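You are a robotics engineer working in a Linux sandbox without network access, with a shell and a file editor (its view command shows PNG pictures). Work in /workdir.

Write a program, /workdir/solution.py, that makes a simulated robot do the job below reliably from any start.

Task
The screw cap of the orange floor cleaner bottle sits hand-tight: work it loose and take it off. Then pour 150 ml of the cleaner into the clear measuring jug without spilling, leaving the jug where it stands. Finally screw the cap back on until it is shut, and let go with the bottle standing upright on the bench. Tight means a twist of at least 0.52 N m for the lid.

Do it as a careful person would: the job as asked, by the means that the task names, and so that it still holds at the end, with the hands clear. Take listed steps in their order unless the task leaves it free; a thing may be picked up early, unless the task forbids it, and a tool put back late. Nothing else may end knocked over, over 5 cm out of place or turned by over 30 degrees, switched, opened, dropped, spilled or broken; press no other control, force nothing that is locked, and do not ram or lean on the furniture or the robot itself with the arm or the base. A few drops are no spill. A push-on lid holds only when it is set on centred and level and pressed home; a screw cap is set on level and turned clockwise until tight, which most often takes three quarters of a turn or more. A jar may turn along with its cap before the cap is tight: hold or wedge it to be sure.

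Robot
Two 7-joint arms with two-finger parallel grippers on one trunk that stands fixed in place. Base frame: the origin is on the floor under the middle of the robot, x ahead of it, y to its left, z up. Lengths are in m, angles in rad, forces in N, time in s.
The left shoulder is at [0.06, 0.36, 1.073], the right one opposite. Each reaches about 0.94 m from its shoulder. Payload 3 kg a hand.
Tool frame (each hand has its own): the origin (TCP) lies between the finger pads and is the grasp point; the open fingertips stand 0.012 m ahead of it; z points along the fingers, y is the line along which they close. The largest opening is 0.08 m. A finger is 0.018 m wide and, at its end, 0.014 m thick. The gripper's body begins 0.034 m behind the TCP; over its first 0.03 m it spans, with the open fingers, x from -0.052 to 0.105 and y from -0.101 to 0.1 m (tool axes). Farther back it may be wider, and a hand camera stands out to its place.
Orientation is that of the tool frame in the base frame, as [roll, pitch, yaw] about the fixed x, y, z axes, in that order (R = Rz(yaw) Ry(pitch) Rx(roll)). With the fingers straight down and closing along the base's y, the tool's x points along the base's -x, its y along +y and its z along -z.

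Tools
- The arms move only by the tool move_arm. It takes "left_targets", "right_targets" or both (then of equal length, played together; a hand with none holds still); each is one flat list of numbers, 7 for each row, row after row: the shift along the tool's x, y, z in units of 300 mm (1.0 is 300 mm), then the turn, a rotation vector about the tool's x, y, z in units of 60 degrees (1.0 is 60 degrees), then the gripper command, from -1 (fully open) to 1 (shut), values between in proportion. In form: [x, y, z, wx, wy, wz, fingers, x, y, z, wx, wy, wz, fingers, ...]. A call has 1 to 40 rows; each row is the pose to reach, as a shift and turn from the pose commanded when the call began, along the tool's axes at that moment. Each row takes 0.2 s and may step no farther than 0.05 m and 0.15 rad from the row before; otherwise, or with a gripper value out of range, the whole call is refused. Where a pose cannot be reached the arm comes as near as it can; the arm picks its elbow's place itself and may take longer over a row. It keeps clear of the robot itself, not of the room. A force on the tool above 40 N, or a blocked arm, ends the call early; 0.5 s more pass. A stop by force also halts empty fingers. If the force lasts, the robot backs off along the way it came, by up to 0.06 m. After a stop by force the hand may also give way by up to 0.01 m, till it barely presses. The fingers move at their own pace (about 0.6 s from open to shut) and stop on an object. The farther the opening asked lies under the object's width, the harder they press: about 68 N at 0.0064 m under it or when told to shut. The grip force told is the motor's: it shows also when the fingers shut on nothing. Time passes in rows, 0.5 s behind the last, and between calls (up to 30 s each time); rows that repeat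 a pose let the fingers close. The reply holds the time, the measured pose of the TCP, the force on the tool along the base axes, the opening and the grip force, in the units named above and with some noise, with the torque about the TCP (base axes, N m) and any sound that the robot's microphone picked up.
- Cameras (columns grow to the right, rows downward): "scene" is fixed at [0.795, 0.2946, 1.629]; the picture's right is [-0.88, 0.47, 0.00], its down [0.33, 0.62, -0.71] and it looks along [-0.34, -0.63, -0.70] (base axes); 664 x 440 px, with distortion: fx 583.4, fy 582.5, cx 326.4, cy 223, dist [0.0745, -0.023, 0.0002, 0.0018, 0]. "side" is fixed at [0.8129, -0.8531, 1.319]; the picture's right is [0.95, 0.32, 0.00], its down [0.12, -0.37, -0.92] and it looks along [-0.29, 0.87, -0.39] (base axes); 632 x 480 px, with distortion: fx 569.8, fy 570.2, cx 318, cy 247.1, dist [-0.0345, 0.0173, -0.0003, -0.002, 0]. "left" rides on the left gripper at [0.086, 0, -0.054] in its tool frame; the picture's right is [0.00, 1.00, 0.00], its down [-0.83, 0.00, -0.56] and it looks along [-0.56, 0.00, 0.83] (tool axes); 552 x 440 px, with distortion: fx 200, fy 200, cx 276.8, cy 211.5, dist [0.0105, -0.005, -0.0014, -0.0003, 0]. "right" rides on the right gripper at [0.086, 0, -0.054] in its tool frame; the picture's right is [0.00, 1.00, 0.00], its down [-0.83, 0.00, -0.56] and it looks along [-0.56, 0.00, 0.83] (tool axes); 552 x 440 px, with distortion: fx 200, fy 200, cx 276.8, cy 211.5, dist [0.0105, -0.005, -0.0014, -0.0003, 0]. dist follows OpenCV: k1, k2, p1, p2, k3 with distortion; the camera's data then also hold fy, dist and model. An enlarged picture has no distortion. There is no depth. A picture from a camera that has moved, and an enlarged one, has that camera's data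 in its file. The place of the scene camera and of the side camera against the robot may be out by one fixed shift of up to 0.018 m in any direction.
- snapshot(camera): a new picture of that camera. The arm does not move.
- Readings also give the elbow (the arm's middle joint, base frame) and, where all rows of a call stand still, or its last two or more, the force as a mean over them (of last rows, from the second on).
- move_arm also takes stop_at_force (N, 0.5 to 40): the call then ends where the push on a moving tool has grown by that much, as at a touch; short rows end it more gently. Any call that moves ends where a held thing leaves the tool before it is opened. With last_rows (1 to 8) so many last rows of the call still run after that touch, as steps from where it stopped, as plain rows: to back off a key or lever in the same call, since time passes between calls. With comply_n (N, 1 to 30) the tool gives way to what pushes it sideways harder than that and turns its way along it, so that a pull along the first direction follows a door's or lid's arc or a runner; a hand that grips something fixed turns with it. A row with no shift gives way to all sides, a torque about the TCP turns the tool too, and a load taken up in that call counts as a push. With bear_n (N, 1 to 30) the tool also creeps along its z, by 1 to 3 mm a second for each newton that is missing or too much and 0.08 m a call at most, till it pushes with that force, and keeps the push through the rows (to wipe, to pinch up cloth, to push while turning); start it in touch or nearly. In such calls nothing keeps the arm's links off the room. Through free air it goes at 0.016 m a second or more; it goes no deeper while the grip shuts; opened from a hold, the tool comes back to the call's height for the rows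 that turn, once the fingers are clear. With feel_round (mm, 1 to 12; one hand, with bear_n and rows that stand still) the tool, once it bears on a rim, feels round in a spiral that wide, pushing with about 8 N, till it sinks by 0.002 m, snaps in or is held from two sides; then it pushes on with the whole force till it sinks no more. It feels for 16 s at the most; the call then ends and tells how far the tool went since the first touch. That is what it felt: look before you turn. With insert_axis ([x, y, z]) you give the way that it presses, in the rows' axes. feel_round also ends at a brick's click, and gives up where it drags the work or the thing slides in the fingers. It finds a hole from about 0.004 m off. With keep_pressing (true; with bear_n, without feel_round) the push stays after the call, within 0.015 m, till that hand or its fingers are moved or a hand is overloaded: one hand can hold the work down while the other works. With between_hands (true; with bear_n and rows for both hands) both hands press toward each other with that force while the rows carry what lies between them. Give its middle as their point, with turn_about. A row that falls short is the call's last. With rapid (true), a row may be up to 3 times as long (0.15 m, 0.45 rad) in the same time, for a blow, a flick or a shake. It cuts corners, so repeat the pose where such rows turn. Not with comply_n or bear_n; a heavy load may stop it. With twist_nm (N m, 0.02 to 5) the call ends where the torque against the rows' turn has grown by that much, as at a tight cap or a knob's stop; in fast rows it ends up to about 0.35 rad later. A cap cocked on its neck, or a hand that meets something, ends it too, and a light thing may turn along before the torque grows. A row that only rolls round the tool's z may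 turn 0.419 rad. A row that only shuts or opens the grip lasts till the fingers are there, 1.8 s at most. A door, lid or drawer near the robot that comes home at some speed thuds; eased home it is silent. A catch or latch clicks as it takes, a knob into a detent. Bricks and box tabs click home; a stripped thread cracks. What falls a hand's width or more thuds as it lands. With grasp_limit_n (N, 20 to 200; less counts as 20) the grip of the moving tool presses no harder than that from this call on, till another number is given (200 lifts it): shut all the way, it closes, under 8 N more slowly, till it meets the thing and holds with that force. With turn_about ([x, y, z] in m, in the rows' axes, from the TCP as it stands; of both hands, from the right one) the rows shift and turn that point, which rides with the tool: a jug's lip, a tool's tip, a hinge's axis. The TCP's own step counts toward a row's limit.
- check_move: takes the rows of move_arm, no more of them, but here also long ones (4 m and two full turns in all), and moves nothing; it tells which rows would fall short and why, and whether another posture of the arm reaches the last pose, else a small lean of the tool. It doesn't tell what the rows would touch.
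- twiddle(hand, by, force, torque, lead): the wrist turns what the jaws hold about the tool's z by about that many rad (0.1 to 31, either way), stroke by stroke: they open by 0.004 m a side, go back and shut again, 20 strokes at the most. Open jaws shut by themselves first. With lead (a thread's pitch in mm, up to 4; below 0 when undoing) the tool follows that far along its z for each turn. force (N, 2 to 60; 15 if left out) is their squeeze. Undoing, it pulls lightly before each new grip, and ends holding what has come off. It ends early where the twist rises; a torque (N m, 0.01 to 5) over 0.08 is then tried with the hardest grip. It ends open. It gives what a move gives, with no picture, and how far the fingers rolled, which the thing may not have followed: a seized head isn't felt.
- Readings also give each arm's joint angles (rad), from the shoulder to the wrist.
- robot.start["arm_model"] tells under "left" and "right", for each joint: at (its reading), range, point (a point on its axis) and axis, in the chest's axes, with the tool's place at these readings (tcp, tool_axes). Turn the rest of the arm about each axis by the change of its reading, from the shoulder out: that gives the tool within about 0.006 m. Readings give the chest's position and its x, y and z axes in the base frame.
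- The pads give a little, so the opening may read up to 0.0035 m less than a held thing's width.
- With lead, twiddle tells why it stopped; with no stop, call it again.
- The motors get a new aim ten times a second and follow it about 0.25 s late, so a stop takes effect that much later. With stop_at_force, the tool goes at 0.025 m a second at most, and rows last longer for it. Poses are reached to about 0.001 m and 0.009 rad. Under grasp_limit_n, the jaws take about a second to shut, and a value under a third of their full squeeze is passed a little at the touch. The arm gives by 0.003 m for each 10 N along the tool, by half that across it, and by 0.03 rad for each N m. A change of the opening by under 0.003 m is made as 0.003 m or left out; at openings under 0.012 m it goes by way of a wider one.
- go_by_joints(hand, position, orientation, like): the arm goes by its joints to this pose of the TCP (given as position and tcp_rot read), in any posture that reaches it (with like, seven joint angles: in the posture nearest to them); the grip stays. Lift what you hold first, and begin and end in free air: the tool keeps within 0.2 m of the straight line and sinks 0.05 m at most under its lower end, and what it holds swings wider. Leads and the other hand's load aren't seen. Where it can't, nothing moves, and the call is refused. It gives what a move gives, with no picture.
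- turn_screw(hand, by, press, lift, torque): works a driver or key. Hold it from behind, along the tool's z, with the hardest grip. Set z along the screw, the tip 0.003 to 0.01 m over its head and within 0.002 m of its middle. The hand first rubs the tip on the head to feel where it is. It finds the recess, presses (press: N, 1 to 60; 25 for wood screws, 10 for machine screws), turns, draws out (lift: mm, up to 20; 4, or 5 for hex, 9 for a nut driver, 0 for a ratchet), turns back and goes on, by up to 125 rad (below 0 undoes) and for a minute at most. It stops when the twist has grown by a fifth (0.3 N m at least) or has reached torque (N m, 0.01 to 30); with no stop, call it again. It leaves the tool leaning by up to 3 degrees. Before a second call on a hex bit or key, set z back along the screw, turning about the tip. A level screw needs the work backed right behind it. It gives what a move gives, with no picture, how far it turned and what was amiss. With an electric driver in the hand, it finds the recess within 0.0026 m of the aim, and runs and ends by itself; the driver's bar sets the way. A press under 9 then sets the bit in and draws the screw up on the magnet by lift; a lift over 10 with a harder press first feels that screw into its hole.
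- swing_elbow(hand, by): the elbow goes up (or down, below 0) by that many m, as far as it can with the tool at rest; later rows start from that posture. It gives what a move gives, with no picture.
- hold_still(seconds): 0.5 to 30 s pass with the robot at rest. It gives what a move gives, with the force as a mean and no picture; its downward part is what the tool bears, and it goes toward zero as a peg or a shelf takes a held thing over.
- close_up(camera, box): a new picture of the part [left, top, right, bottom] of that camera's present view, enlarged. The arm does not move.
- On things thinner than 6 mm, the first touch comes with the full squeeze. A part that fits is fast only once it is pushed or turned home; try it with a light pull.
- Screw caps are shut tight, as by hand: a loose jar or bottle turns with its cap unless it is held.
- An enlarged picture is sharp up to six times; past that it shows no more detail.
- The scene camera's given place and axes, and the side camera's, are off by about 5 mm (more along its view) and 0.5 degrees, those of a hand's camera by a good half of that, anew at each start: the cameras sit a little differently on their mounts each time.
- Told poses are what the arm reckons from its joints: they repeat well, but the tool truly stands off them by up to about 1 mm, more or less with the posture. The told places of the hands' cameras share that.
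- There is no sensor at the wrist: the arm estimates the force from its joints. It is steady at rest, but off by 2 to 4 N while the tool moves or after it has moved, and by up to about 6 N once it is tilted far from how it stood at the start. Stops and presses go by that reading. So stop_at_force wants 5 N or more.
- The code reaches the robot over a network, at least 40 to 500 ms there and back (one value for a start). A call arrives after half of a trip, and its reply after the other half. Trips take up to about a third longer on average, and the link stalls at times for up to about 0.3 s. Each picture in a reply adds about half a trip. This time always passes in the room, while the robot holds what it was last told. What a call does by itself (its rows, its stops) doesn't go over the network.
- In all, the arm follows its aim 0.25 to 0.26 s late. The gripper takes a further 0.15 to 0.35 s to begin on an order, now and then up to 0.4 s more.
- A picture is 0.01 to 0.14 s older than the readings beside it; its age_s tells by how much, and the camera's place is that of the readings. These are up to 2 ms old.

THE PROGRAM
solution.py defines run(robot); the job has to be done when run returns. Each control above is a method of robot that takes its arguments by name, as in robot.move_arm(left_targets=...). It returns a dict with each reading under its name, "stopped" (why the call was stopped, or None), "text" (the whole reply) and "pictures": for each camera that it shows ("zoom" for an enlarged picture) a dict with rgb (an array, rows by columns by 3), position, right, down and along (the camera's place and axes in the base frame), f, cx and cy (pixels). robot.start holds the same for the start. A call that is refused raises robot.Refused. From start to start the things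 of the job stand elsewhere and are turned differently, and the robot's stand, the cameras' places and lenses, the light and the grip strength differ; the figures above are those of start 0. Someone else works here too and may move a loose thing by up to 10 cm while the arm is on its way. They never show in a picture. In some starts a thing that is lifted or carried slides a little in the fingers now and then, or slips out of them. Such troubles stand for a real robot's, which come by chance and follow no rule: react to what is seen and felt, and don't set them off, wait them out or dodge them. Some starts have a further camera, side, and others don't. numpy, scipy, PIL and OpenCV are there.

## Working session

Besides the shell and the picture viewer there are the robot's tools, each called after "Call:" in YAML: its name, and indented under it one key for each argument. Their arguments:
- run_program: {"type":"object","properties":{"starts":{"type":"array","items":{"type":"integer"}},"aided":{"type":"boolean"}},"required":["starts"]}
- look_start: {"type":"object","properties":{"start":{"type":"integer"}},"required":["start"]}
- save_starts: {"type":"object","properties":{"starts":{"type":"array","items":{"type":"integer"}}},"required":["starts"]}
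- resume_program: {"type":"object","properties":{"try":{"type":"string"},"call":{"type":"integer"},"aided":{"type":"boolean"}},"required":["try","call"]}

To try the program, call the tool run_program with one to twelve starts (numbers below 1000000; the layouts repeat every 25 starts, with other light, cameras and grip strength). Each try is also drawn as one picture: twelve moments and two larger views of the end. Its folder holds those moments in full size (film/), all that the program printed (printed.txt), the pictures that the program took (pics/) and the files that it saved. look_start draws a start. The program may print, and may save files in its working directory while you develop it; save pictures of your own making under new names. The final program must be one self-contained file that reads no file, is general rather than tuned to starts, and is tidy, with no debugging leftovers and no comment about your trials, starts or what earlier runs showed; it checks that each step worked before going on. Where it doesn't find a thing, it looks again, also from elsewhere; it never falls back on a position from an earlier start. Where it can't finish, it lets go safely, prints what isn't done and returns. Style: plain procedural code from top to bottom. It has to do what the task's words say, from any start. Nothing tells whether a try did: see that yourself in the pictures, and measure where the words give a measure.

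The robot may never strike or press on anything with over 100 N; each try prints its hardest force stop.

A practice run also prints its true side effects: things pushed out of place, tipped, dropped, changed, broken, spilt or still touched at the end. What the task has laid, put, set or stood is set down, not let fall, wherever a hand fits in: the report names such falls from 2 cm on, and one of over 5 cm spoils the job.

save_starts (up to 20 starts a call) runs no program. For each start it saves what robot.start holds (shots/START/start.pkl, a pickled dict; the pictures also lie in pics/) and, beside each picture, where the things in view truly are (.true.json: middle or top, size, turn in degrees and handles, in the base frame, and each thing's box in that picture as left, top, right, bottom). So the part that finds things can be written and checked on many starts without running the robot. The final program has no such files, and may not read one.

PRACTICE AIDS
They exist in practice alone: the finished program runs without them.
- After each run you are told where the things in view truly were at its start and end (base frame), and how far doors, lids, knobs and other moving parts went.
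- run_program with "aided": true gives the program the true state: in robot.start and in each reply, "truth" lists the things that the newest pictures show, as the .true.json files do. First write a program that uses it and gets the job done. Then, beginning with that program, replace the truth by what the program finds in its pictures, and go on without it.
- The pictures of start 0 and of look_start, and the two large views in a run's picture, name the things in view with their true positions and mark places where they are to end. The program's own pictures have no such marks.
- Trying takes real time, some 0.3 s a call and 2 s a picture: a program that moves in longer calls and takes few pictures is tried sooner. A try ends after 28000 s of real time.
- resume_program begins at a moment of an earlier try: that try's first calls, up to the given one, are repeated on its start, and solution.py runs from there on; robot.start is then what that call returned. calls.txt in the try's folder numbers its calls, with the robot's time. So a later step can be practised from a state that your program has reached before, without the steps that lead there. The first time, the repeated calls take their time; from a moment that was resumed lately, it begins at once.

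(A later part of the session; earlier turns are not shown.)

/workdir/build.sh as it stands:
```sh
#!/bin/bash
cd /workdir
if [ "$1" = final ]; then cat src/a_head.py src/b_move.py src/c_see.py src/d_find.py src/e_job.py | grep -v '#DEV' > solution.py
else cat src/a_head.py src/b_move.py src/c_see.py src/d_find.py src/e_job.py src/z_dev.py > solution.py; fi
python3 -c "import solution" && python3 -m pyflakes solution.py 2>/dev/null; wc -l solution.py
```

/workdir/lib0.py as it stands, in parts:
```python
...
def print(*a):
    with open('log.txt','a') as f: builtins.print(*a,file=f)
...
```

View /workdir/runs/055_start53723/film/10_307s.png

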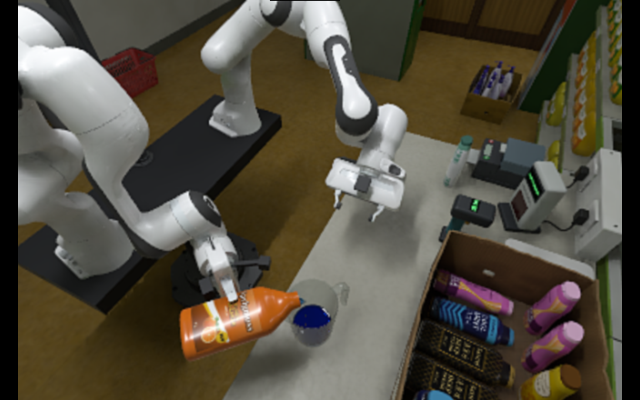

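```bash
cd /workdir && cat > probe.py <<'EOF'
import numpy as np
from scipy.spatial.transform import Rotation
def run(robot):
    r = robot.hold_still(seconds=0.5)
    print({k: r[k] for k in ("t", "right_position", "right_tcp_rot", "right_width", "right_grasp_force", "right_contact_force", "right_wrist_torque")})
    for cam in ("scene", "right", "left"):
        s = robot.snapshot(camera=cam)
        for t in s.get("truth", []):
            if t["name"] in ("floor cleaner bottle", "measuring jug", "lid"):
                print(cam, {k: t[k] for k in t if k in ("name", "centre", "yaw", "tilt")})
                if t["name"].startswith("floor"):
                    R = Rotation.from_euler("xyz", r["right_tcp_rot"]).as_matrix()
                    print("  bottle middle in tool", np.round(R.T @ (np.array(t["centre"]) - r["right_position"]), 4))
EOF
cp probe.py solution.py
```

```text
(no output)
```

Call:
resume_program:
  try: "055_start53723"
  call: 250
  aided: true

```text
start 53723: the program ran to its end; ended at 338 s after 4 calls; force stops 0; side effects: floor cleaner is still touched; picture: runs/056_start53723/film.png
truly, at the start (base frame, m): floor cleaner bottle middle [0.828, 0.136, 0.884], turned 44.0 degrees; measuring jug middle [0.727, -0.283, 0.832], turned 59.0 degrees; lid middle [0.828, 0.136, 0.999], turned 44.0 degrees; returned shampoo flip lid middle [0.915, 0.385, 0.945], turned to -0.0 degrees (shut 0.0, open 150.0)
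truly, at the end (base frame, m): floor cleaner bottle middle [0.657, -0.372, 1.098], turned -46.0 degrees; measuring jug middle [0.727, -0.283, 0.832], turned 59.0 degrees; returned shampoo flip lid middle [0.915, 0.385, 0.945], turned to -0.0 degrees (shut 0.0, open 150.0); lid middle [0.745, 0.287, 0.772], turned 121.0 degrees; returned shampoo bottle middle [0.915, 0.385, 0.85], turned -90.0 degrees; blue shampoo flip lid middle [1.01, -0.373, 0.95], turned to -0.0 degrees (shut 0.0, open 150.0); hand scanner middle [0.99, 0.14, 0.844], turned 90.0 degrees; print key middle [0.995, 0.459, 0.846], slid to -0.0 (shut 0.0, open 0.002); scanner trigger middle [0.992, 0.14, 0.866], slid to -0.0 (shut 0.0, open 0.005); shampoo bottle middle [1.01, -0.372, 0.855], turned 5.0 degrees
truly, parts that move: returned shampoo flip lid turns from 0 (shut) to 150 (open) degrees: -0 at the start, -0 to -0 on the way, -0 at the end; scanner trigger slides from 0 (shut) to 5 (open) mm: -0 at the start, -0 to -0 on the way, -0 at the end; print key slides from 0 (shut) to 2 (open) mm: -0 at the start, -0 to -0 on the way, -0 at the end; pink shampoo flip lid turns from 0 (shut) to 150 (open) degrees: -0 at the start, -0 to -0 on the way, -0 at the end; pink shampoo flip lid turns from 0 (shut) to 150 (open) degrees: -0 at the start, -0 to -0 on the way, -0 at the end; pink shampoo flip lid turns from 0 (shut) to 150 (open) degrees: 0 at the start, 0 to 0 on the way, 0 at the end; printer lid turns from 0 (shut) to 105 (open) degrees: -0 at the start, -0 to -0 on the way, -0 at the end; blue shampoo flip lid turns from 0 (shut) to 150 (open) degrees: -0 at the start, -0 to -0 on the way, -0 at the end
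{'t': 337.3, 'right_position': [0.6319, -0.3463, 1.0823], 'right_tcp_rot': [0.023, -1.419, 2.325], 'right_width': 0.0566, 'right_grasp_force': 25.7, 'right_contact_force': [1.1, 1.3, 0.0], 'right_wrist_torque': [0.58, 0.15, -0.33]}
scene {'name': 'floor cleaner bottle', 'centre': [0.657, -0.372, 1.098], 'yaw': -46.0, 'tilt': 5}
  bottle middle in tool [0.0101 0.0002 0.0379]
scene {'name': 'measuring jug', 'centre': [0.727, -0.283, 0.832], 'yaw': 59.0, 'tilt': 0}
scene {'name': 'lid', 'centre': [0.745, 0.287, 0.772], 'yaw': 121.0, 'tilt': 0}
right {'name': 'floor cleaner bottle', 'centre': [0.657, -0.372, 1.098], 'yaw': -46.0, 'tilt': 5}
  bottle middle in tool [0.0101 0.0002 0.0379]
right {'name': 'measuring jug', 'centre': [0.727, -0.283, 0.832], 'yaw': 59.0, 'tilt': 0}
right {'name': 'lid', 'centre': [0.745, 0.287, 0.772], 'yaw': 121.0, 'tilt': 0}
left {'name': 'floor cleaner bottle', 'centre': [0.657, -0.372, 1.098], 'yaw': -46.0, 'tilt': 5}
  bottle middle in tool [0.0101 0.0002 0.0379]
left {'name': 'measuring jug', 'centre': [0.727, -0.283, 0.832], 'yaw': 59.0, 'tilt': 0}
left {'name': 'lid', 'centre': [0.745, 0.287, 0.772], 'yaw': 121.0, 'tilt': 0}
```

Call:
resume_program:
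  try: "055_start53723"
  call: 241
  aided: true

```text
start 53723: the program ran to its end; ended at 322 s after 4 calls; force stops 0; side effects: floor cleaner is still touched; picture: runs/057_start53723/film.png
truly, at the start (base frame, m): floor cleaner bottle middle [0.828, 0.136, 0.884], turned 44.0 degrees; measuring jug middle [0.727, -0.283, 0.832], turned 59.0 degrees; lid middle [0.828, 0.136, 0.999], turned 44.0 degrees; returned shampoo flip lid middle [0.915, 0.385, 0.945], turned to -0.0 degrees (shut 0.0, open 150.0)
truly, at the end (base frame, m): floor cleaner bottle middle [0.657, -0.372, 1.099], turned -46.0 degrees; measuring jug middle [0.727, -0.283, 0.832], turned 59.0 degrees; hand scanner middle [0.99, 0.14, 0.844], turned 90.0 degrees; scanner trigger middle [0.992, 0.14, 0.866], slid to -0.0 (shut 0.0, open 0.005); shampoo bottle middle [1.053, -0.03, 0.784], turned -90.0 degrees; lid middle [0.745, 0.287, 0.772], turned 121.0 degrees; shampoo bottle middle [1.061, -0.111, 0.784], turned -87.0 degrees; blue shampoo flip lid middle [1.01, -0.373, 0.95], turned to -0.0 degrees (shut 0.0, open 150.0); shampoo bottle middle [1.06, -0.2, 0.788], turned -91.0 degrees; shampoo carton middle [1.1, -0.202, 0.854], turned -90.0 degrees; shampoo bottle middle [1.01, -0.372, 0.855], turned 5.0 degrees; shampoo bottle middle [1.06, -0.286, 0.788], turned -90.0 degrees
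truly, parts that move: returned shampoo flip lid turns from 0 (shut) to 150 (open) degrees: -0 at the start, -0 to -0 on the way, -0 at the end; scanner trigger slides from 0 (shut) to 5 (open) mm: -0 at the start, -0 to -0 on the way, -0 at the end; print key slides from 0 (shut) to 2 (open) mm: -0 at the start, -0 to -0 on the way, -0 at the end; pink shampoo flip lid turns from 0 (shut) to 150 (open) degrees: -0 at the start, -0 to -0 on the way, -0 at the end; pink shampoo flip lid turns from 0 (shut) to 150 (open) degrees: -0 at the start, -0 to -0 on the way, -0 at the end; pink shampoo flip lid turns from 0 (shut) to 150 (open) degrees: 0 at the start, 0 to 0 on the way, 0 at the end; printer lid turns from 0 (shut) to 105 (open) degrees: -0 at the start, -0 to -0 on the way, -0 at the end; blue shampoo flip lid turns from 0 (shut) to 150 (open) degrees: -0 at the start, -0 to -0 on the way, -0 at the end
{'t': 320.7, 'right_position': [0.632, -0.3465, 1.0827], 'right_tcp_rot': [0.023, -1.419, 2.325], 'right_width': 0.0566, 'right_grasp_force': 25.7, 'right_contact_force': [0.0, 2.6, -1.1], 'right_wrist_torque': [0.52, 0.15, -0.31]}
scene {'name': 'floor cleaner bottle', 'centre': [0.657, -0.372, 1.099], 'yaw': -46.0, 'tilt': 5}
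  bottle middle in tool [0.0107 0.0001 0.0378]
scene {'name': 'measuring jug', 'centre': [0.727, -0.283, 0.832], 'yaw': 59.0, 'tilt': 0}
scene {'name': 'lid', 'centre': [0.745, 0.287, 0.772], 'yaw': 121.0, 'tilt': 0}
right {'name': 'floor cleaner bottle', 'centre': [0.657, -0.372, 1.099], 'yaw': -46.0, 'tilt': 5}
  bottle middle in tool [0.0107 0.0001 0.0378]
right {'name': 'measuring jug', 'centre': [0.727, -0.283, 0.832], 'yaw': 59.0, 'tilt': 0}
right {'name': 'lid', 'centre': [0.745, 0.287, 0.772], 'yaw': 121.0, 'tilt': 0}
left {'name': 'floor cleaner bottle', 'centre': [0.657, -0.372, 1.099], 'yaw': -46.0, 'tilt': 5}
  bottle middle in tool [0.0107 0.0001 0.0378]
left {'name': 'measuring jug', 'centre': [0.727, -0.283, 0.832], 'yaw': 59.0, 'tilt': 0}
left {'name': 'lid', 'centre': [0.745, 0.287, 0.772], 'yaw': 121.0, 'tilt': 0}
```

Call:
resume_program:
  try: "055_start53723"
  call: 240
  aided: true

```text
start 53723: the program ran to its end; ended at 313 s after 4 calls; force stops 0; side effects: floor cleaner tipped; floor cleaner is still touched; picture: runs/058_start53723/film.png
truly, at the start (base frame, m): floor cleaner bottle middle [0.828, 0.136, 0.884], turned 44.0 degrees; measuring jug middle [0.727, -0.283, 0.832], turned 59.0 degrees; lid middle [0.828, 0.136, 0.999], turned 44.0 degrees; returned shampoo flip lid middle [0.915, 0.385, 0.945], turned to -0.0 degrees (shut 0.0, open 150.0)
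truly, at the end (base frame, m): floor cleaner bottle middle [0.623, -0.399, 0.952], turned -45.0 degrees; measuring jug middle [0.727, -0.283, 0.832], turned 59.0 degrees; hand scanner middle [0.99, 0.14, 0.844], turned 90.0 degrees; scanner trigger middle [0.992, 0.14, 0.866], slid to -0.0 (shut 0.0, open 0.005); shampoo bottle middle [1.053, -0.03, 0.784], turned -90.0 degrees; lid middle [0.745, 0.287, 0.772], turned 121.0 degrees; shampoo bottle middle [1.061, -0.111, 0.784], turned -87.0 degrees; shampoo bottle middle [1.06, -0.2, 0.788], turned -91.0 degrees; blue shampoo flip lid middle [1.01, -0.373, 0.95], turned to -0.0 degrees (shut 0.0, open 150.0); goods-in pad middle [0.955, -0.515, 0.764], turned -87.0 degrees; shampoo bottle middle [1.01, -0.372, 0.855], turned 5.0 degrees; shampoo carton middle [1.1, -0.202, 0.854], turned -90.0 degrees; shampoo bottle middle [1.06, -0.286, 0.788], turned -90.0 degrees
truly, parts that move: returned shampoo flip lid turns from 0 (shut) to 150 (open) degrees: -0 at the start, -0 to -0 on the way, -0 at the end; scanner trigger slides from 0 (shut) to 5 (open) mm: -0 at the start, -0 to -0 on the way, -0 at the end; print key slides from 0 (shut) to 2 (open) mm: -0 at the start, -0 to -0 on the way, -0 at the end; pink shampoo flip lid turns from 0 (shut) to 150 (open) degrees: -0 at the start, -0 to -0 on the way, -0 at the end; pink shampoo flip lid turns from 0 (shut) to 150 (open) degrees: -0 at the start, -0 to -0 on the way, -0 at the end; pink shampoo flip lid turns from 0 (shut) to 150 (open) degrees: 0 at the start, 0 to 0 on the way, 0 at the end; printer lid turns from 0 (shut) to 105 (open) degrees: -0 at the start, -0 to -0 on the way, -0 at the end; blue shampoo flip lid turns from 0 (shut) to 150 (open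) degrees: -0 at the start, -0 to -0 on the way, -0 at the end
{'t': 312.1, 'right_position': [0.5878, -0.3909, 0.9522], 'right_tcp_rot': [1.562, 0.012, 0.948], 'right_width': 0.0574, 'right_grasp_force': 24.5, 'right_contact_force': [0.1, 2.8, 0.3], 'right_wrist_torque': [0.53, 0.22, -0.39]}
scene {'name': 'floor cleaner bottle', 'centre': [0.623, -0.399, 0.952], 'yaw': -45.0, 'tilt': 90}
  bottle middle in tool [ 0.014  -0.0003  0.0333]
scene {'name': 'measuring jug', 'centre': [0.727, -0.283, 0.832], 'yaw': 59.0, 'tilt': 0}
scene {'name': 'lid', 'centre': [0.745, 0.287, 0.772], 'yaw': 121.0, 'tilt': 0}
right {'name': 'floor cleaner bottle', 'centre': [0.623, -0.399, 0.952], 'yaw': -45.0, 'tilt': 90}
  bottle middle in tool [ 0.014  -0.0003  0.0333]
right {'name': 'measuring jug', 'centre': [0.727, -0.283, 0.832], 'yaw': 59.0, 'tilt': 0}
right {'name': 'lid', 'centre': [0.745, 0.287, 0.772], 'yaw': 121.0, 'tilt': 0}
left {'name': 'floor cleaner bottle', 'centre': [0.623, -0.399, 0.952], 'yaw': -45.0, 'tilt': 90}
  bottle middle in tool [ 0.014  -0.0003  0.0333]
left {'name': 'measuring jug', 'centre': [0.727, -0.283, 0.832], 'yaw': 59.0, 'tilt': 0}
left {'name': 'lid', 'centre': [0.745, 0.287, 0.772], 'yaw': 121.0, 'tilt': 0}
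```

Call:
resume_program:
  try: "055_start53723"
  call: 172
  aided: true

```text
start 53723: the program ran to its end; ended at 251 s after 4 calls; force stops 0; side effects: floor cleaner tipped; floor cleaner is still touched; picture: runs/059_start53723/film.png
truly, at the start (base frame, m): floor cleaner bottle middle [0.828, 0.136, 0.884], turned 44.0 degrees; measuring jug middle [0.727, -0.283, 0.832], turned 59.0 degrees; lid middle [0.828, 0.136, 0.999], turned 44.0 degrees; returned shampoo flip lid middle [0.915, 0.385, 0.945], turned to -0.0 degrees (shut 0.0, open 150.0)
truly, at the end (base frame, m): floor cleaner bottle middle [0.622, -0.401, 0.947], turned -45.0 degrees; measuring jug middle [0.727, -0.283, 0.832], turned 59.0 degrees; hand scanner middle [0.99, 0.14, 0.844], turned 90.0 degrees; scanner trigger middle [0.992, 0.14, 0.866], slid to -0.0 (shut 0.0, open 0.005); shampoo bottle middle [1.053, -0.03, 0.784], turned -90.0 degrees; lid middle [0.745, 0.287, 0.772], turned 121.0 degrees; shampoo bottle middle [1.061, -0.111, 0.784], turned -87.0 degrees; shampoo bottle middle [1.06, -0.2, 0.788], turned -91.0 degrees; blue shampoo flip lid middle [1.01, -0.373, 0.95], turned to -0.0 degrees (shut 0.0, open 150.0); goods-in pad middle [0.955, -0.515, 0.764], turned -87.0 degrees; shampoo bottle middle [1.01, -0.372, 0.855], turned 5.0 degrees; shampoo carton middle [1.1, -0.202, 0.854], turned -90.0 degrees; shampoo bottle middle [1.06, -0.286, 0.788], turned -90.0 degrees
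truly, parts that move: returned shampoo flip lid turns from 0 (shut) to 150 (open) degrees: -0 at the start, -0 to -0 on the way, -0 at the end; scanner trigger slides from 0 (shut) to 5 (open) mm: -0 at the start, -0 to -0 on the way, -0 at the end; print key slides from 0 (shut) to 2 (open) mm: -0 at the start, -0 to -0 on the way, -0 at the end; pink shampoo flip lid turns from 0 (shut) to 150 (open) degrees: -0 at the start, -0 to -0 on the way, -0 at the end; pink shampoo flip lid turns from 0 (shut) to 150 (open) degrees: -0 at the start, -0 to -0 on the way, -0 at the end; pink shampoo flip lid turns from 0 (shut) to 150 (open) degrees: 0 at the start, 0 to 0 on the way, 0 at the end; printer lid turns from 0 (shut) to 105 (open) degrees: -0 at the start, -0 to -0 on the way, -0 at the end; blue shampoo flip lid turns from 0 (shut) to 150 (open) degrees: -0 at the start, -0 to -0 on the way, -0 at the end
{'t': 249.8, 'right_position': [0.5867, -0.3927, 0.9452], 'right_tcp_rot': [1.551, -0.065, 0.944], 'right_width': 0.0575, 'right_grasp_force': 25.4, 'right_contact_force': [0.0, 2.0, -3.0], 'right_wrist_torque': [0.45, 0.09, -0.4]}
scene {'name': 'floor cleaner bottle', 'centre': [0.622, -0.401, 0.947], 'yaw': -45.0, 'tilt': 86}
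  bottle middle in tool [0.0141 0.0002 0.0335]
scene {'name': 'measuring jug', 'centre': [0.727, -0.283, 0.832], 'yaw': 59.0, 'tilt': 0}
scene {'name': 'lid', 'centre': [0.745, 0.287, 0.772], 'yaw': 121.0, 'tilt': 0}
right {'name': 'floor cleaner bottle', 'centre': [0.622, -0.401, 0.947], 'yaw': -45.0, 'tilt': 86}
  bottle middle in tool [0.0141 0.0002 0.0335]
right {'name': 'measuring jug', 'centre': [0.727, -0.283, 0.832], 'yaw': 59.0, 'tilt': 0}
right {'name': 'lid', 'centre': [0.745, 0.287, 0.772], 'yaw': 121.0, 'tilt': 0}
left {'name': 'floor cleaner bottle', 'centre': [0.622, -0.401, 0.947], 'yaw': -45.0, 'tilt': 86}
  bottle middle in tool [0.0141 0.0002 0.0335]
left {'name': 'measuring jug', 'centre': [0.727, -0.283, 0.832], 'yaw': 59.0, 'tilt': 0}
left {'name': 'lid', 'centre': [0.745, 0.287, 0.772], 'yaw': 121.0, 'tilt': 0}
```

```bash
cd /workdir && sed -n 100,182p runs/055_start53723/calls.txt | cut -c1-100 | tr '\n' ';'; cat src/d_find.py
```

```text
100 178.7 s move_arm;101 179.9 s hold_still;102 180.1 s close_up;103 181.2 s move_arm;104 183.7 s move_arm;105 184.9 s move_arm;106 185.8 s move_arm;107 186.0 s close_up;108 188.1 s move_arm;109 189.0 s move_arm;110 189.2 s close_up;111 192.3 s move_arm;112 193.1 s move_arm;113 193.3 s close_up;114 199.6 s move_arm;115 203.0 s move_arm;116 203.2 s close_up;117 203.5 s close_up;118 205.4 s move_arm;119 205.6 s close_up;120 209.6 s move_arm;121 210.8 s hold_still;122 210.9 s close_up;123 211.2 s close_up;124 211.5 s close_up;125 214.3 s move_arm;126 215.5 s hold_still;127 215.7 s close_up;128 216.0 s close_up;129 216.2 s close_up;130 218.6 s move_arm;131 219.8 s hold_still;132 220.0 s close_up;133 220.3 s close_up;134 220.6 s close_up;135 222.6 s move_arm;136 223.8 s hold_still;137 224.2 s close_up;138 224.4 s close_up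;139 224.7 s close_up;140 226.1 s move_arm;141 227.2 s hold_still;142 227.4 s close_up;143 227.7 s close_up;144 227.9 s close_up;145 229.5 s move_arm;146 230.7 s hold_still;147 230.9 s close_up;148 231.2 s close_up;149 231.4 s close_up;150 233.0 s move_arm;151 234.2 s hold_still;152 234.4 s close_up;153 234.7 s close_up;154 234.9 s close_up;155 237.1 s move_arm;156 238.3 s hold_still;157 238.5 s close_up;158 238.8 s close_up;159 239.1 s close_up;160 241.1 s move_arm;161 242.2 s hold_still;162 242.4 s close_up;163 242.7 s close_up;164 242.9 s close_up;165 244.1 s move_arm;166 245.2 s hold_still;167 245.4 s close_up;168 245.7 s close_up;169 246.0 s close_up;170 247.2 s move_arm;171 248.3 s hold_still;172 248.5 s close_up;173 248.8 s close_up;174 249.0 s close_up;175 250.2 s move_arm;176 251.4 s hold_still;177 251.6 s close_up;178 251.8 s close_up;179 252.1 s close_up;180 253.3 s move_arm;181 254.4 s hold_still;182 254.6 s close_up;# ---------------------------------------------------------------- the things in a picture

def front_edge(view):
    """The x where the yellow floor gives way to the grey bench."""
    xs = np.arange(0.45, 0.76, 0.002)
    red, _, blue = np.moveaxis(view["colour"], -1, 0) + 0.02
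    yellow = [np.median(sample(1 - blue / red, project(view, grid([x, -0.15], [0, 0.3], 0.01)))) for x in xs]
    return float(xs[2:-2][np.argmax(np.subtract(yellow[:-4], yellow[4:]))])


def spot_jug(view, places, slack):
    """Of the places, the one where faint edges best follow a jug's rim, foot and sides; and how well."""
    grey = np.log(view["colour"].mean(2) + 0.05)
    slope = (cv2.Sobel(grey, -1, 1, 0) + 1j * cv2.Sobel(grey, -1, 0, 1)) ** 2
    blur = max(1.2, slack * view["f"] / np.linalg.norm(places.mean(0) - view["position"]))
    cos, sin, power = (cv2.GaussianBlur(part, (0, 0), blur) for part in (slope.real, slope.imag, np.abs(slope)))
    power += 2 * np.percentile(power, 30)
    power[cv2.dilate(orangeness(view), np.ones((5, 5))) > 0.25] = np.inf

    angle = np.linspace(0, 2 * np.pi, 32, endpoint=False)
    circle = np.c_[np.cos(angle), np.sin(angle), 0 * angle]
    foot, rim = JUG_FOOT_R * circle, JUG_RIM_R * circle + JUG_H * UP
    points = [places[:, None] + foot, places[:, None] + rim]
    tangents = [np.broadcast_to(np.cross(UP, circle), points[0].shape)] * 2
    eye = view["position"] - places
    cone = JUG_FOOT_R + (JUG_RIM_R - JUG_FOOT_R) * eye[:, 2] / JUG_H
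    spread = np.arccos(np.minimum(cone / (np.hypot(eye[:, 0], eye[:, 1]) + 1e-6), 1))
    for side in (-spread, spread):
        bearing = np.arctan2(eye[:, 1], eye[:, 0]) + side
        out = np.c_[np.cos(bearing), np.sin(bearing), 0 * bearing][:, None]
        rise = (JUG_RIM_R - JUG_FOOT_R) * out + JUG_H * UP
        points.append(places[:, None] + JUG_FOOT_R * out + np.linspace(0.05, 0.95, 12)[:, None] * rise)
        tangents.append(np.broadcast_to(rise / JUG_H, points[-1].shape))
    points, tangents = np.concatenate(points, 1), np.concatenate(tangents, 1)
    pixels = project(view, points)
    way = 2 * np.angle((project(view, points + 0.001 * tangents) - pixels) @ [1, 1j])
    score = -(sample(cos / power, pixels) * np.cos(way) + sample(sin / power, pixels) * np.sin(way)).mean(1)
    return places[score.argmax()], float(score.max())


def spot_bottle(view, places):
    """Of the places, the one where orange fills a standing bottle's middle and ends at its cap; and how well."""
    orange = np.clip((orangeness(view) - 0.35) / 0.25, 0, 1)
    inside = sample(orange, project(view, places[:, None] + np.linspace(0.01, 0.245, 24)[:, None] * UP))
    top = places + (CAP_SEAT_Z + CAP_H / 2) * UP
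    sight = top - view["position"]
    across = np.cross(sight, UP)
    beyond = np.cross(across, sight)
    across, beyond = (v / (np.linalg.norm(v, axis=1, keepdims=True) + 1e-9) for v in (across, beyond))
    around = top[:, None] + 0.031 * np.stack([across, -across, beyond], 1)
    cap = top[:, None] + 0.012 * np.stack([across, -across, beyond], 1)
    score = (0.3 * inside[:, :16].mean(1) + 0.4 * inside[:, 16:].mean(1)
             + 0.3 * (sample(orange, project(view, cap)) - sample(orange, project(view, around))).mean(1))
    return places[score.argmax()], float(score.max())


def spot_cap(view, places):
    """Of the places, the one where a patch of orange has the cap's size; and how well."""
    orange = np.clip((orangeness(view) - 0.3) / 0.25, 0, 1)
    angle = np.linspace(0, 2 * np.pi, 12, endpoint=False)
    circle = np.c_[np.cos(angle), np.sin(angle), 0 * angle] @ view["axes"].T
    middle = places[:, None] + 0.014 * UP
    inner, rim, around = (sample(orange, project(view, middle + radius * circle)) for radius in (0.011, 0.0165, 0.029))
    score = (np.maximum(inner, rim) - around).mean(1)
    return places[score.argmax()], float(score.max())


def is_hollow(view, place):
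    """Whether the cap standing at place shows its dark inner wall instead of its top."""
    top = above(place, CAP_H)
    bearings = heading_of(top - view["position"]) + np.linspace(-0.9, 0.9, 9)
    far_side = np.array([ahead(bearing) for bearing in bearings])
    inside = top + np.linspace(0.003, 0.012, 6)[:, None, None] * far_side
    rim = top + 0.018 * np.r_[far_side, -far_side]
    inside, rim = (np.median(sample(view["colour"][..., 0], project(view, points))) for points in (inside, rim))
    log("hollow", inside / rim)  #DEV
    return inside < 0.78 * rim


def fit_standing(view, solid, guesses, reach):
    """The best fit of a thing that stands on the bench, from any of the guessed poses."""
    fits = [fit_pose([view], solid, guess, [reach, reach, 0.002], [0, 0, 0.5], reach) for guess in guesses]
    pose, share, _ = max(fits, key=lambda fit: fit[1])
    return upright(pose[0], (yaw_of(pose) + np.pi / 2) % np.pi - np.pi / 2), share


def fit_held_bottle(view, bottle, grip):
    """The open bottle's pose, and how well it fits; it may have sunk in the fingers or swung about grip."""
    fits = []
    for swing in (0.0, 0.2, -0.2, 0.4, -0.4):
        for sunk in np.arange(7) * 0.02:
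            spin, pivot = turn([0.0, swing, 0.0]), grip + sunk * UP
            pose, share, _ = fit_pose([view], OPEN_BOTTLE, chain(bottle, (grip - spin @ pivot, spin)),
                                      [0.005, 0.001, 0.01], [0.005, 0.1, 0.02], 0.015, pivot=pivot)
            if share > 0.8:
                return pose, share
            fits.append((pose, share))
    return max(fits, key=lambda fit: fit[1] + 0.15 * (fit is fits[0]))


def liquid(jug, depth):
    top = JUG_FLOOR_R + JUG_TAPER * depth
    return rings([(0, JUG_FLOOR_R, JUG_FLOOR_R, 2), (depth, top, top, 2)]) + jug + JUG_FLOOR_Z * UP


def millilitres(depth):
    flare = JUG_TAPER * depth
    return 1e6 * np.pi * depth * (JUG_FLOOR_R ** 2 + JUG_FLOOR_R * flare + flare ** 2 / 3)


def read_jug(view, empty, jug):
    """How much the jug holds (ml), by what has grown dark since the picture of it empty."""
    dark = np.log((empty["colour"][..., 0] + 0.02) / (view["colour"][..., 0] + 0.02))
    dark = np.clip(dark - np.median(dark), 0, 0.6)
    blue = np.log((view["colour"][..., 2] + 0.02) / (empty["colour"][..., 2] + 0.02))
    wet = (dark > 0.25) & (dark + blue - np.median(blue) > 0.1)
    depths = np.arange(0.0, 0.05, 0.002)
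    areas = []
    for depth in depths:
        cover = np.zeros(dark.shape, np.uint8)
        cv2.fillConvexPoly(cover, cv2.convexHull(project(view, liquid(jug, depth).reshape(-1, 3)).astype(np.int32)), 1)
        areas.append((cover.sum(), dark[cover > 0].sum() - 0.25 * cover.sum(), wet[cover > 0].sum()))
    area, gain, wet_area = np.array(areas, float).T
    if wet_area[-1] < 0.5 * area[0] and gain.max() < 0.1 * area[0]:
        return 25 * wet_area[-1] / area[0]
    guess = [*jug, max(depths[gain.argmax()], 0.004)]
    values, _ = fit_outline([view], [dark], lambda values, view: (view, liquid(values[:3], values[3])),
                            guess, [0.008, 0.008, 0.004, 0.008], 0.006)
    log("level", guess[3], values[:3] - jug, values[3], _, millilitres(values[3]))  #DEV
    return millilitres(max(values[3], 0.002))
```

```bash
cd /workdir && ./build.sh && wc -l solution.py
```

```text
1298 solution.py
1298 solution.py
```

Call:
run_program:
  starts: [53723]
  aided: true

```text
start 53723: the program ran to its end; ended at 665 s after 400 calls; force stops 0; side effects: none; picture: runs/060_start53723/film.png
truly, at the start (base frame, m): floor cleaner bottle middle [0.828, 0.136, 0.884], turned 44.0 degrees; measuring jug middle [0.727, -0.283, 0.832], turned 59.0 degrees; lid middle [0.828, 0.136, 0.999], turned 44.0 degrees; returned shampoo flip lid middle [0.915, 0.385, 0.945], turned to -0.0 degrees (shut 0.0, open 150.0)
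truly, at the end (base frame, m): floor cleaner bottle middle [0.685, 0.099, 0.884], turned 1.0 degrees; measuring jug middle [0.727, -0.283, 0.832], turned 59.0 degrees; lid middle [0.685, 0.099, 1.0], turned -87.0 degrees; returned shampoo flip lid middle [0.915, 0.385, 0.945], turned to -0.0 degrees (shut 0.0, open 150.0); hand scanner middle [0.99, 0.14, 0.844], turned 90.0 degrees; scanner trigger middle [0.992, 0.14, 0.866], slid to -0.0 (shut 0.0, open 0.005)
truly, parts that move: returned shampoo flip lid turns from 0 (shut) to 150 (open) degrees: -0 at the start, -0 to -0 on the way, -0 at the end; scanner trigger slides from 0 (shut) to 5 (open) mm: -0 at the start, -0 to -0 on the way, -0 at the end; print key slides from 0 (shut) to 2 (open) mm: -0 at the start, -0 to -0 on the way, -0 at the end; pink shampoo flip lid turns from 0 (shut) to 150 (open) degrees: -0 at the start, -0 to -0 on the way, -0 at the end; pink shampoo flip lid turns from 0 (shut) to 150 (open) degrees: -0 at the start, -0 to -0 on the way, -0 at the end; pink shampoo flip lid turns from 0 (shut) to 150 (open) degrees: 0 at the start, 0 to 0 on the way, 0 at the end; printer lid turns from 0 (shut) to 105 (open) degrees: -0 at the start, -0 to -0 on the way, -0 at the end; blue shampoo flip lid turns from 0 (shut) to 150 (open) degrees: -0 at the start, -0 to -0 on the way, -0 at the end
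The jug holds 148 ml.
Done.
```

```bash
cd /workdir && grep -n "grip\|ODD\|POURED\|TROUBLE" runs/060_start53723/log.txt | cut -c1-200; grep -h "^#.* grip" runs/0[3-5]*/log.txt | wc -l
```

```text
102:# 24 grip [-0.0163, -0.0, 0.0986] [0.0005, 0.0019, -0.0014] 0.9787 OFF [-0.0, 0.1, 1.8] yaw 1 tilt 0.2/1
105:# 25 grip [-0.0162, 0.0006, 0.0993] [-0.0014, -0.0005, -0.006] 0.9935 OFF [-0.1, -0.2, 0.3] yaw 1 tilt 0.2/1
108:# 26 grip [-0.0164, 0.0015, 0.0991] [0.001, -0.0009, -0.0101] 1.0 OFF [-0.8, -2.0, 1.1] yaw 0 tilt 0.1/1
112:# 28 grip [-0.022, 0.002, 0.1003] [0.0017, 0.0483, 0.0085] 0.8431 OFF [-0.7, -2.5, 2.0] yaw 0 tilt 2.8/3
117:# 32 grip [-0.0229, 0.0025, 0.1015] [-0.0006, -0.0088, 0.0046] 0.977 OFF [-0.8, -1.8, 1.6] yaw 1 tilt 34.9/35
120:# 35 grip [-0.0229, 0.0025, 0.1028] [-0.0003, 0.002, 0.0009] 0.8518 OFF [0.0, -2.3, 2.4] yaw 1 tilt 55.1/55
123:# 38 grip [-0.0227, 0.0025, 0.1029] [-0.0005, 0.0003, 0.0004] 0.8681 OFF [-0.2, -1.7, 2.0] yaw 1 tilt 61.9/62
126:# 41 grip [-0.0225, 0.0025, 0.1026] [0.0002, -0.0032, 0.0005] 0.8703 OFF [0.5, -1.2, 2.5] yaw 0 tilt 68.2/68
129:# 44 grip [-0.0224, 0.0024, 0.1025] [0.0008, 0.0037, -0.0004] 0.8548 OFF [-0.2, -0.9, 1.6] yaw 0 tilt 70.7/71
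132:# 47 grip [-0.0223, 0.0022, 0.1025] [0.0011, -0.0002, 0.0004] 0.7816 OFF [0.1, -1.1, 1.8] yaw 0 tilt 74.2/74
135:# 50 grip [-0.0216, 0.0021, 0.1025] [-0.0001, 0.0095, 0.0007] 0.7664 OFF [-0.6, -1.1, 1.7] yaw 0 tilt 76.6/77
138:# 53 grip [-0.0238, 0.0016, 0.0998] [-0.0008, 0.0244, 0.0236] 0.8033 OFF [0.3, 3.0, 1.6] yaw 0 tilt 80.6/80
141:# 56 grip [-0.0226, 0.0014, 0.098] [-0.0002, 0.0008, 0.0054] 0.8171 OFF [-0.1, 5.7, 1.5] yaw -0 tilt 82.9/83
144:# 59 grip [-0.0226, 0.0015, 0.0975] [-0.0005, -0.0038, 0.0001] 0.8222 OFF [0.7, 5.7, 1.2] yaw 0 tilt 84.5/84
147:# 62 grip [-0.0232, 0.0018, 0.0977] [-0.0005, -0.0023, -0.0] 0.8369 OFF [0.2, 6.0, 2.0] yaw 1 tilt 86.0/86
150:# 65 grip [-0.0225, 0.002, 0.0981] [-0.0009, 0.0054, -0.0008] 0.8685 OFF [-0.2, 5.8, 2.0] yaw 0 tilt 87.5/87
153:# 68 grip [-0.0227, 0.0023, 0.0984] [-0.002, 0.0044, 0.0003] 0.8509 OFF [0.5, 5.2, 1.7] yaw 0 tilt 88.9/88
207:# 90 POURED 148.271
220:# 93 grip [-0.0259, 0.0023, 0.101] [0.0007, 0.001, -0.0024] 0.9919 OFF [-0.9, -2.6, 0.8] yaw -1 tilt 0.0/0
225:# 94 grip [-0.0256, 0.0017, 0.1014] [0.0011, 0.0015, 0.0096] 0.9667 OFF [-0.9, -1.5, 0.4] yaw -1 tilt 0.2/0
229:# 95 grip [-0.026, 0.0017, 0.1013] [0.0008, 0.0024, 0.0113] 0.9623 OFF [-0.2, -0.9, 1.3] yaw -0 tilt 0.3/0
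268:# 106 grip [-0.0165, 0.0008, 0.0988] [-0.0016, 0.0014, -0.0059] 0.9774 OFF [-0.2, -0.6, 1.0] yaw 1 tilt 0.2/0
271:# 107 grip [-0.0194, 0.0015, 0.0999] [-0.002, 0.0238, -0.0015] 0.9849 OFF [-0.3, -1.9, 0.6] yaw 0 tilt 1.3/1
274:# 108 grip [-0.0194, 0.0019, 0.0993] [0.0001, -0.0022, -0.0061] 0.9971 OFF [-1.0, -2.0, 1.2] yaw -0 tilt 1.1/1
287:# 111 grip [-0.028, 0.0016, 0.102] [-0.0001, 0.0806, 0.0035] 0.9979 OFF [-0.4, -1.7, 0.9] yaw -1 tilt 4.6/5
292:# 112 grip [-0.0311, 0.0014, 0.1033] [-0.0004, 0.0444, 0.0042] 0.9622 OFF [-0.4, -1.3, 1.2] yaw -1 tilt 2.6/3
296:# 113 grip [-0.0357, 0.0014, 0.1034] [-0.0002, 0.0887, 0.0085] 0.9579 OFF [-0.3, -1.0, 0.5] yaw -0 tilt 5.0/5
1374
```

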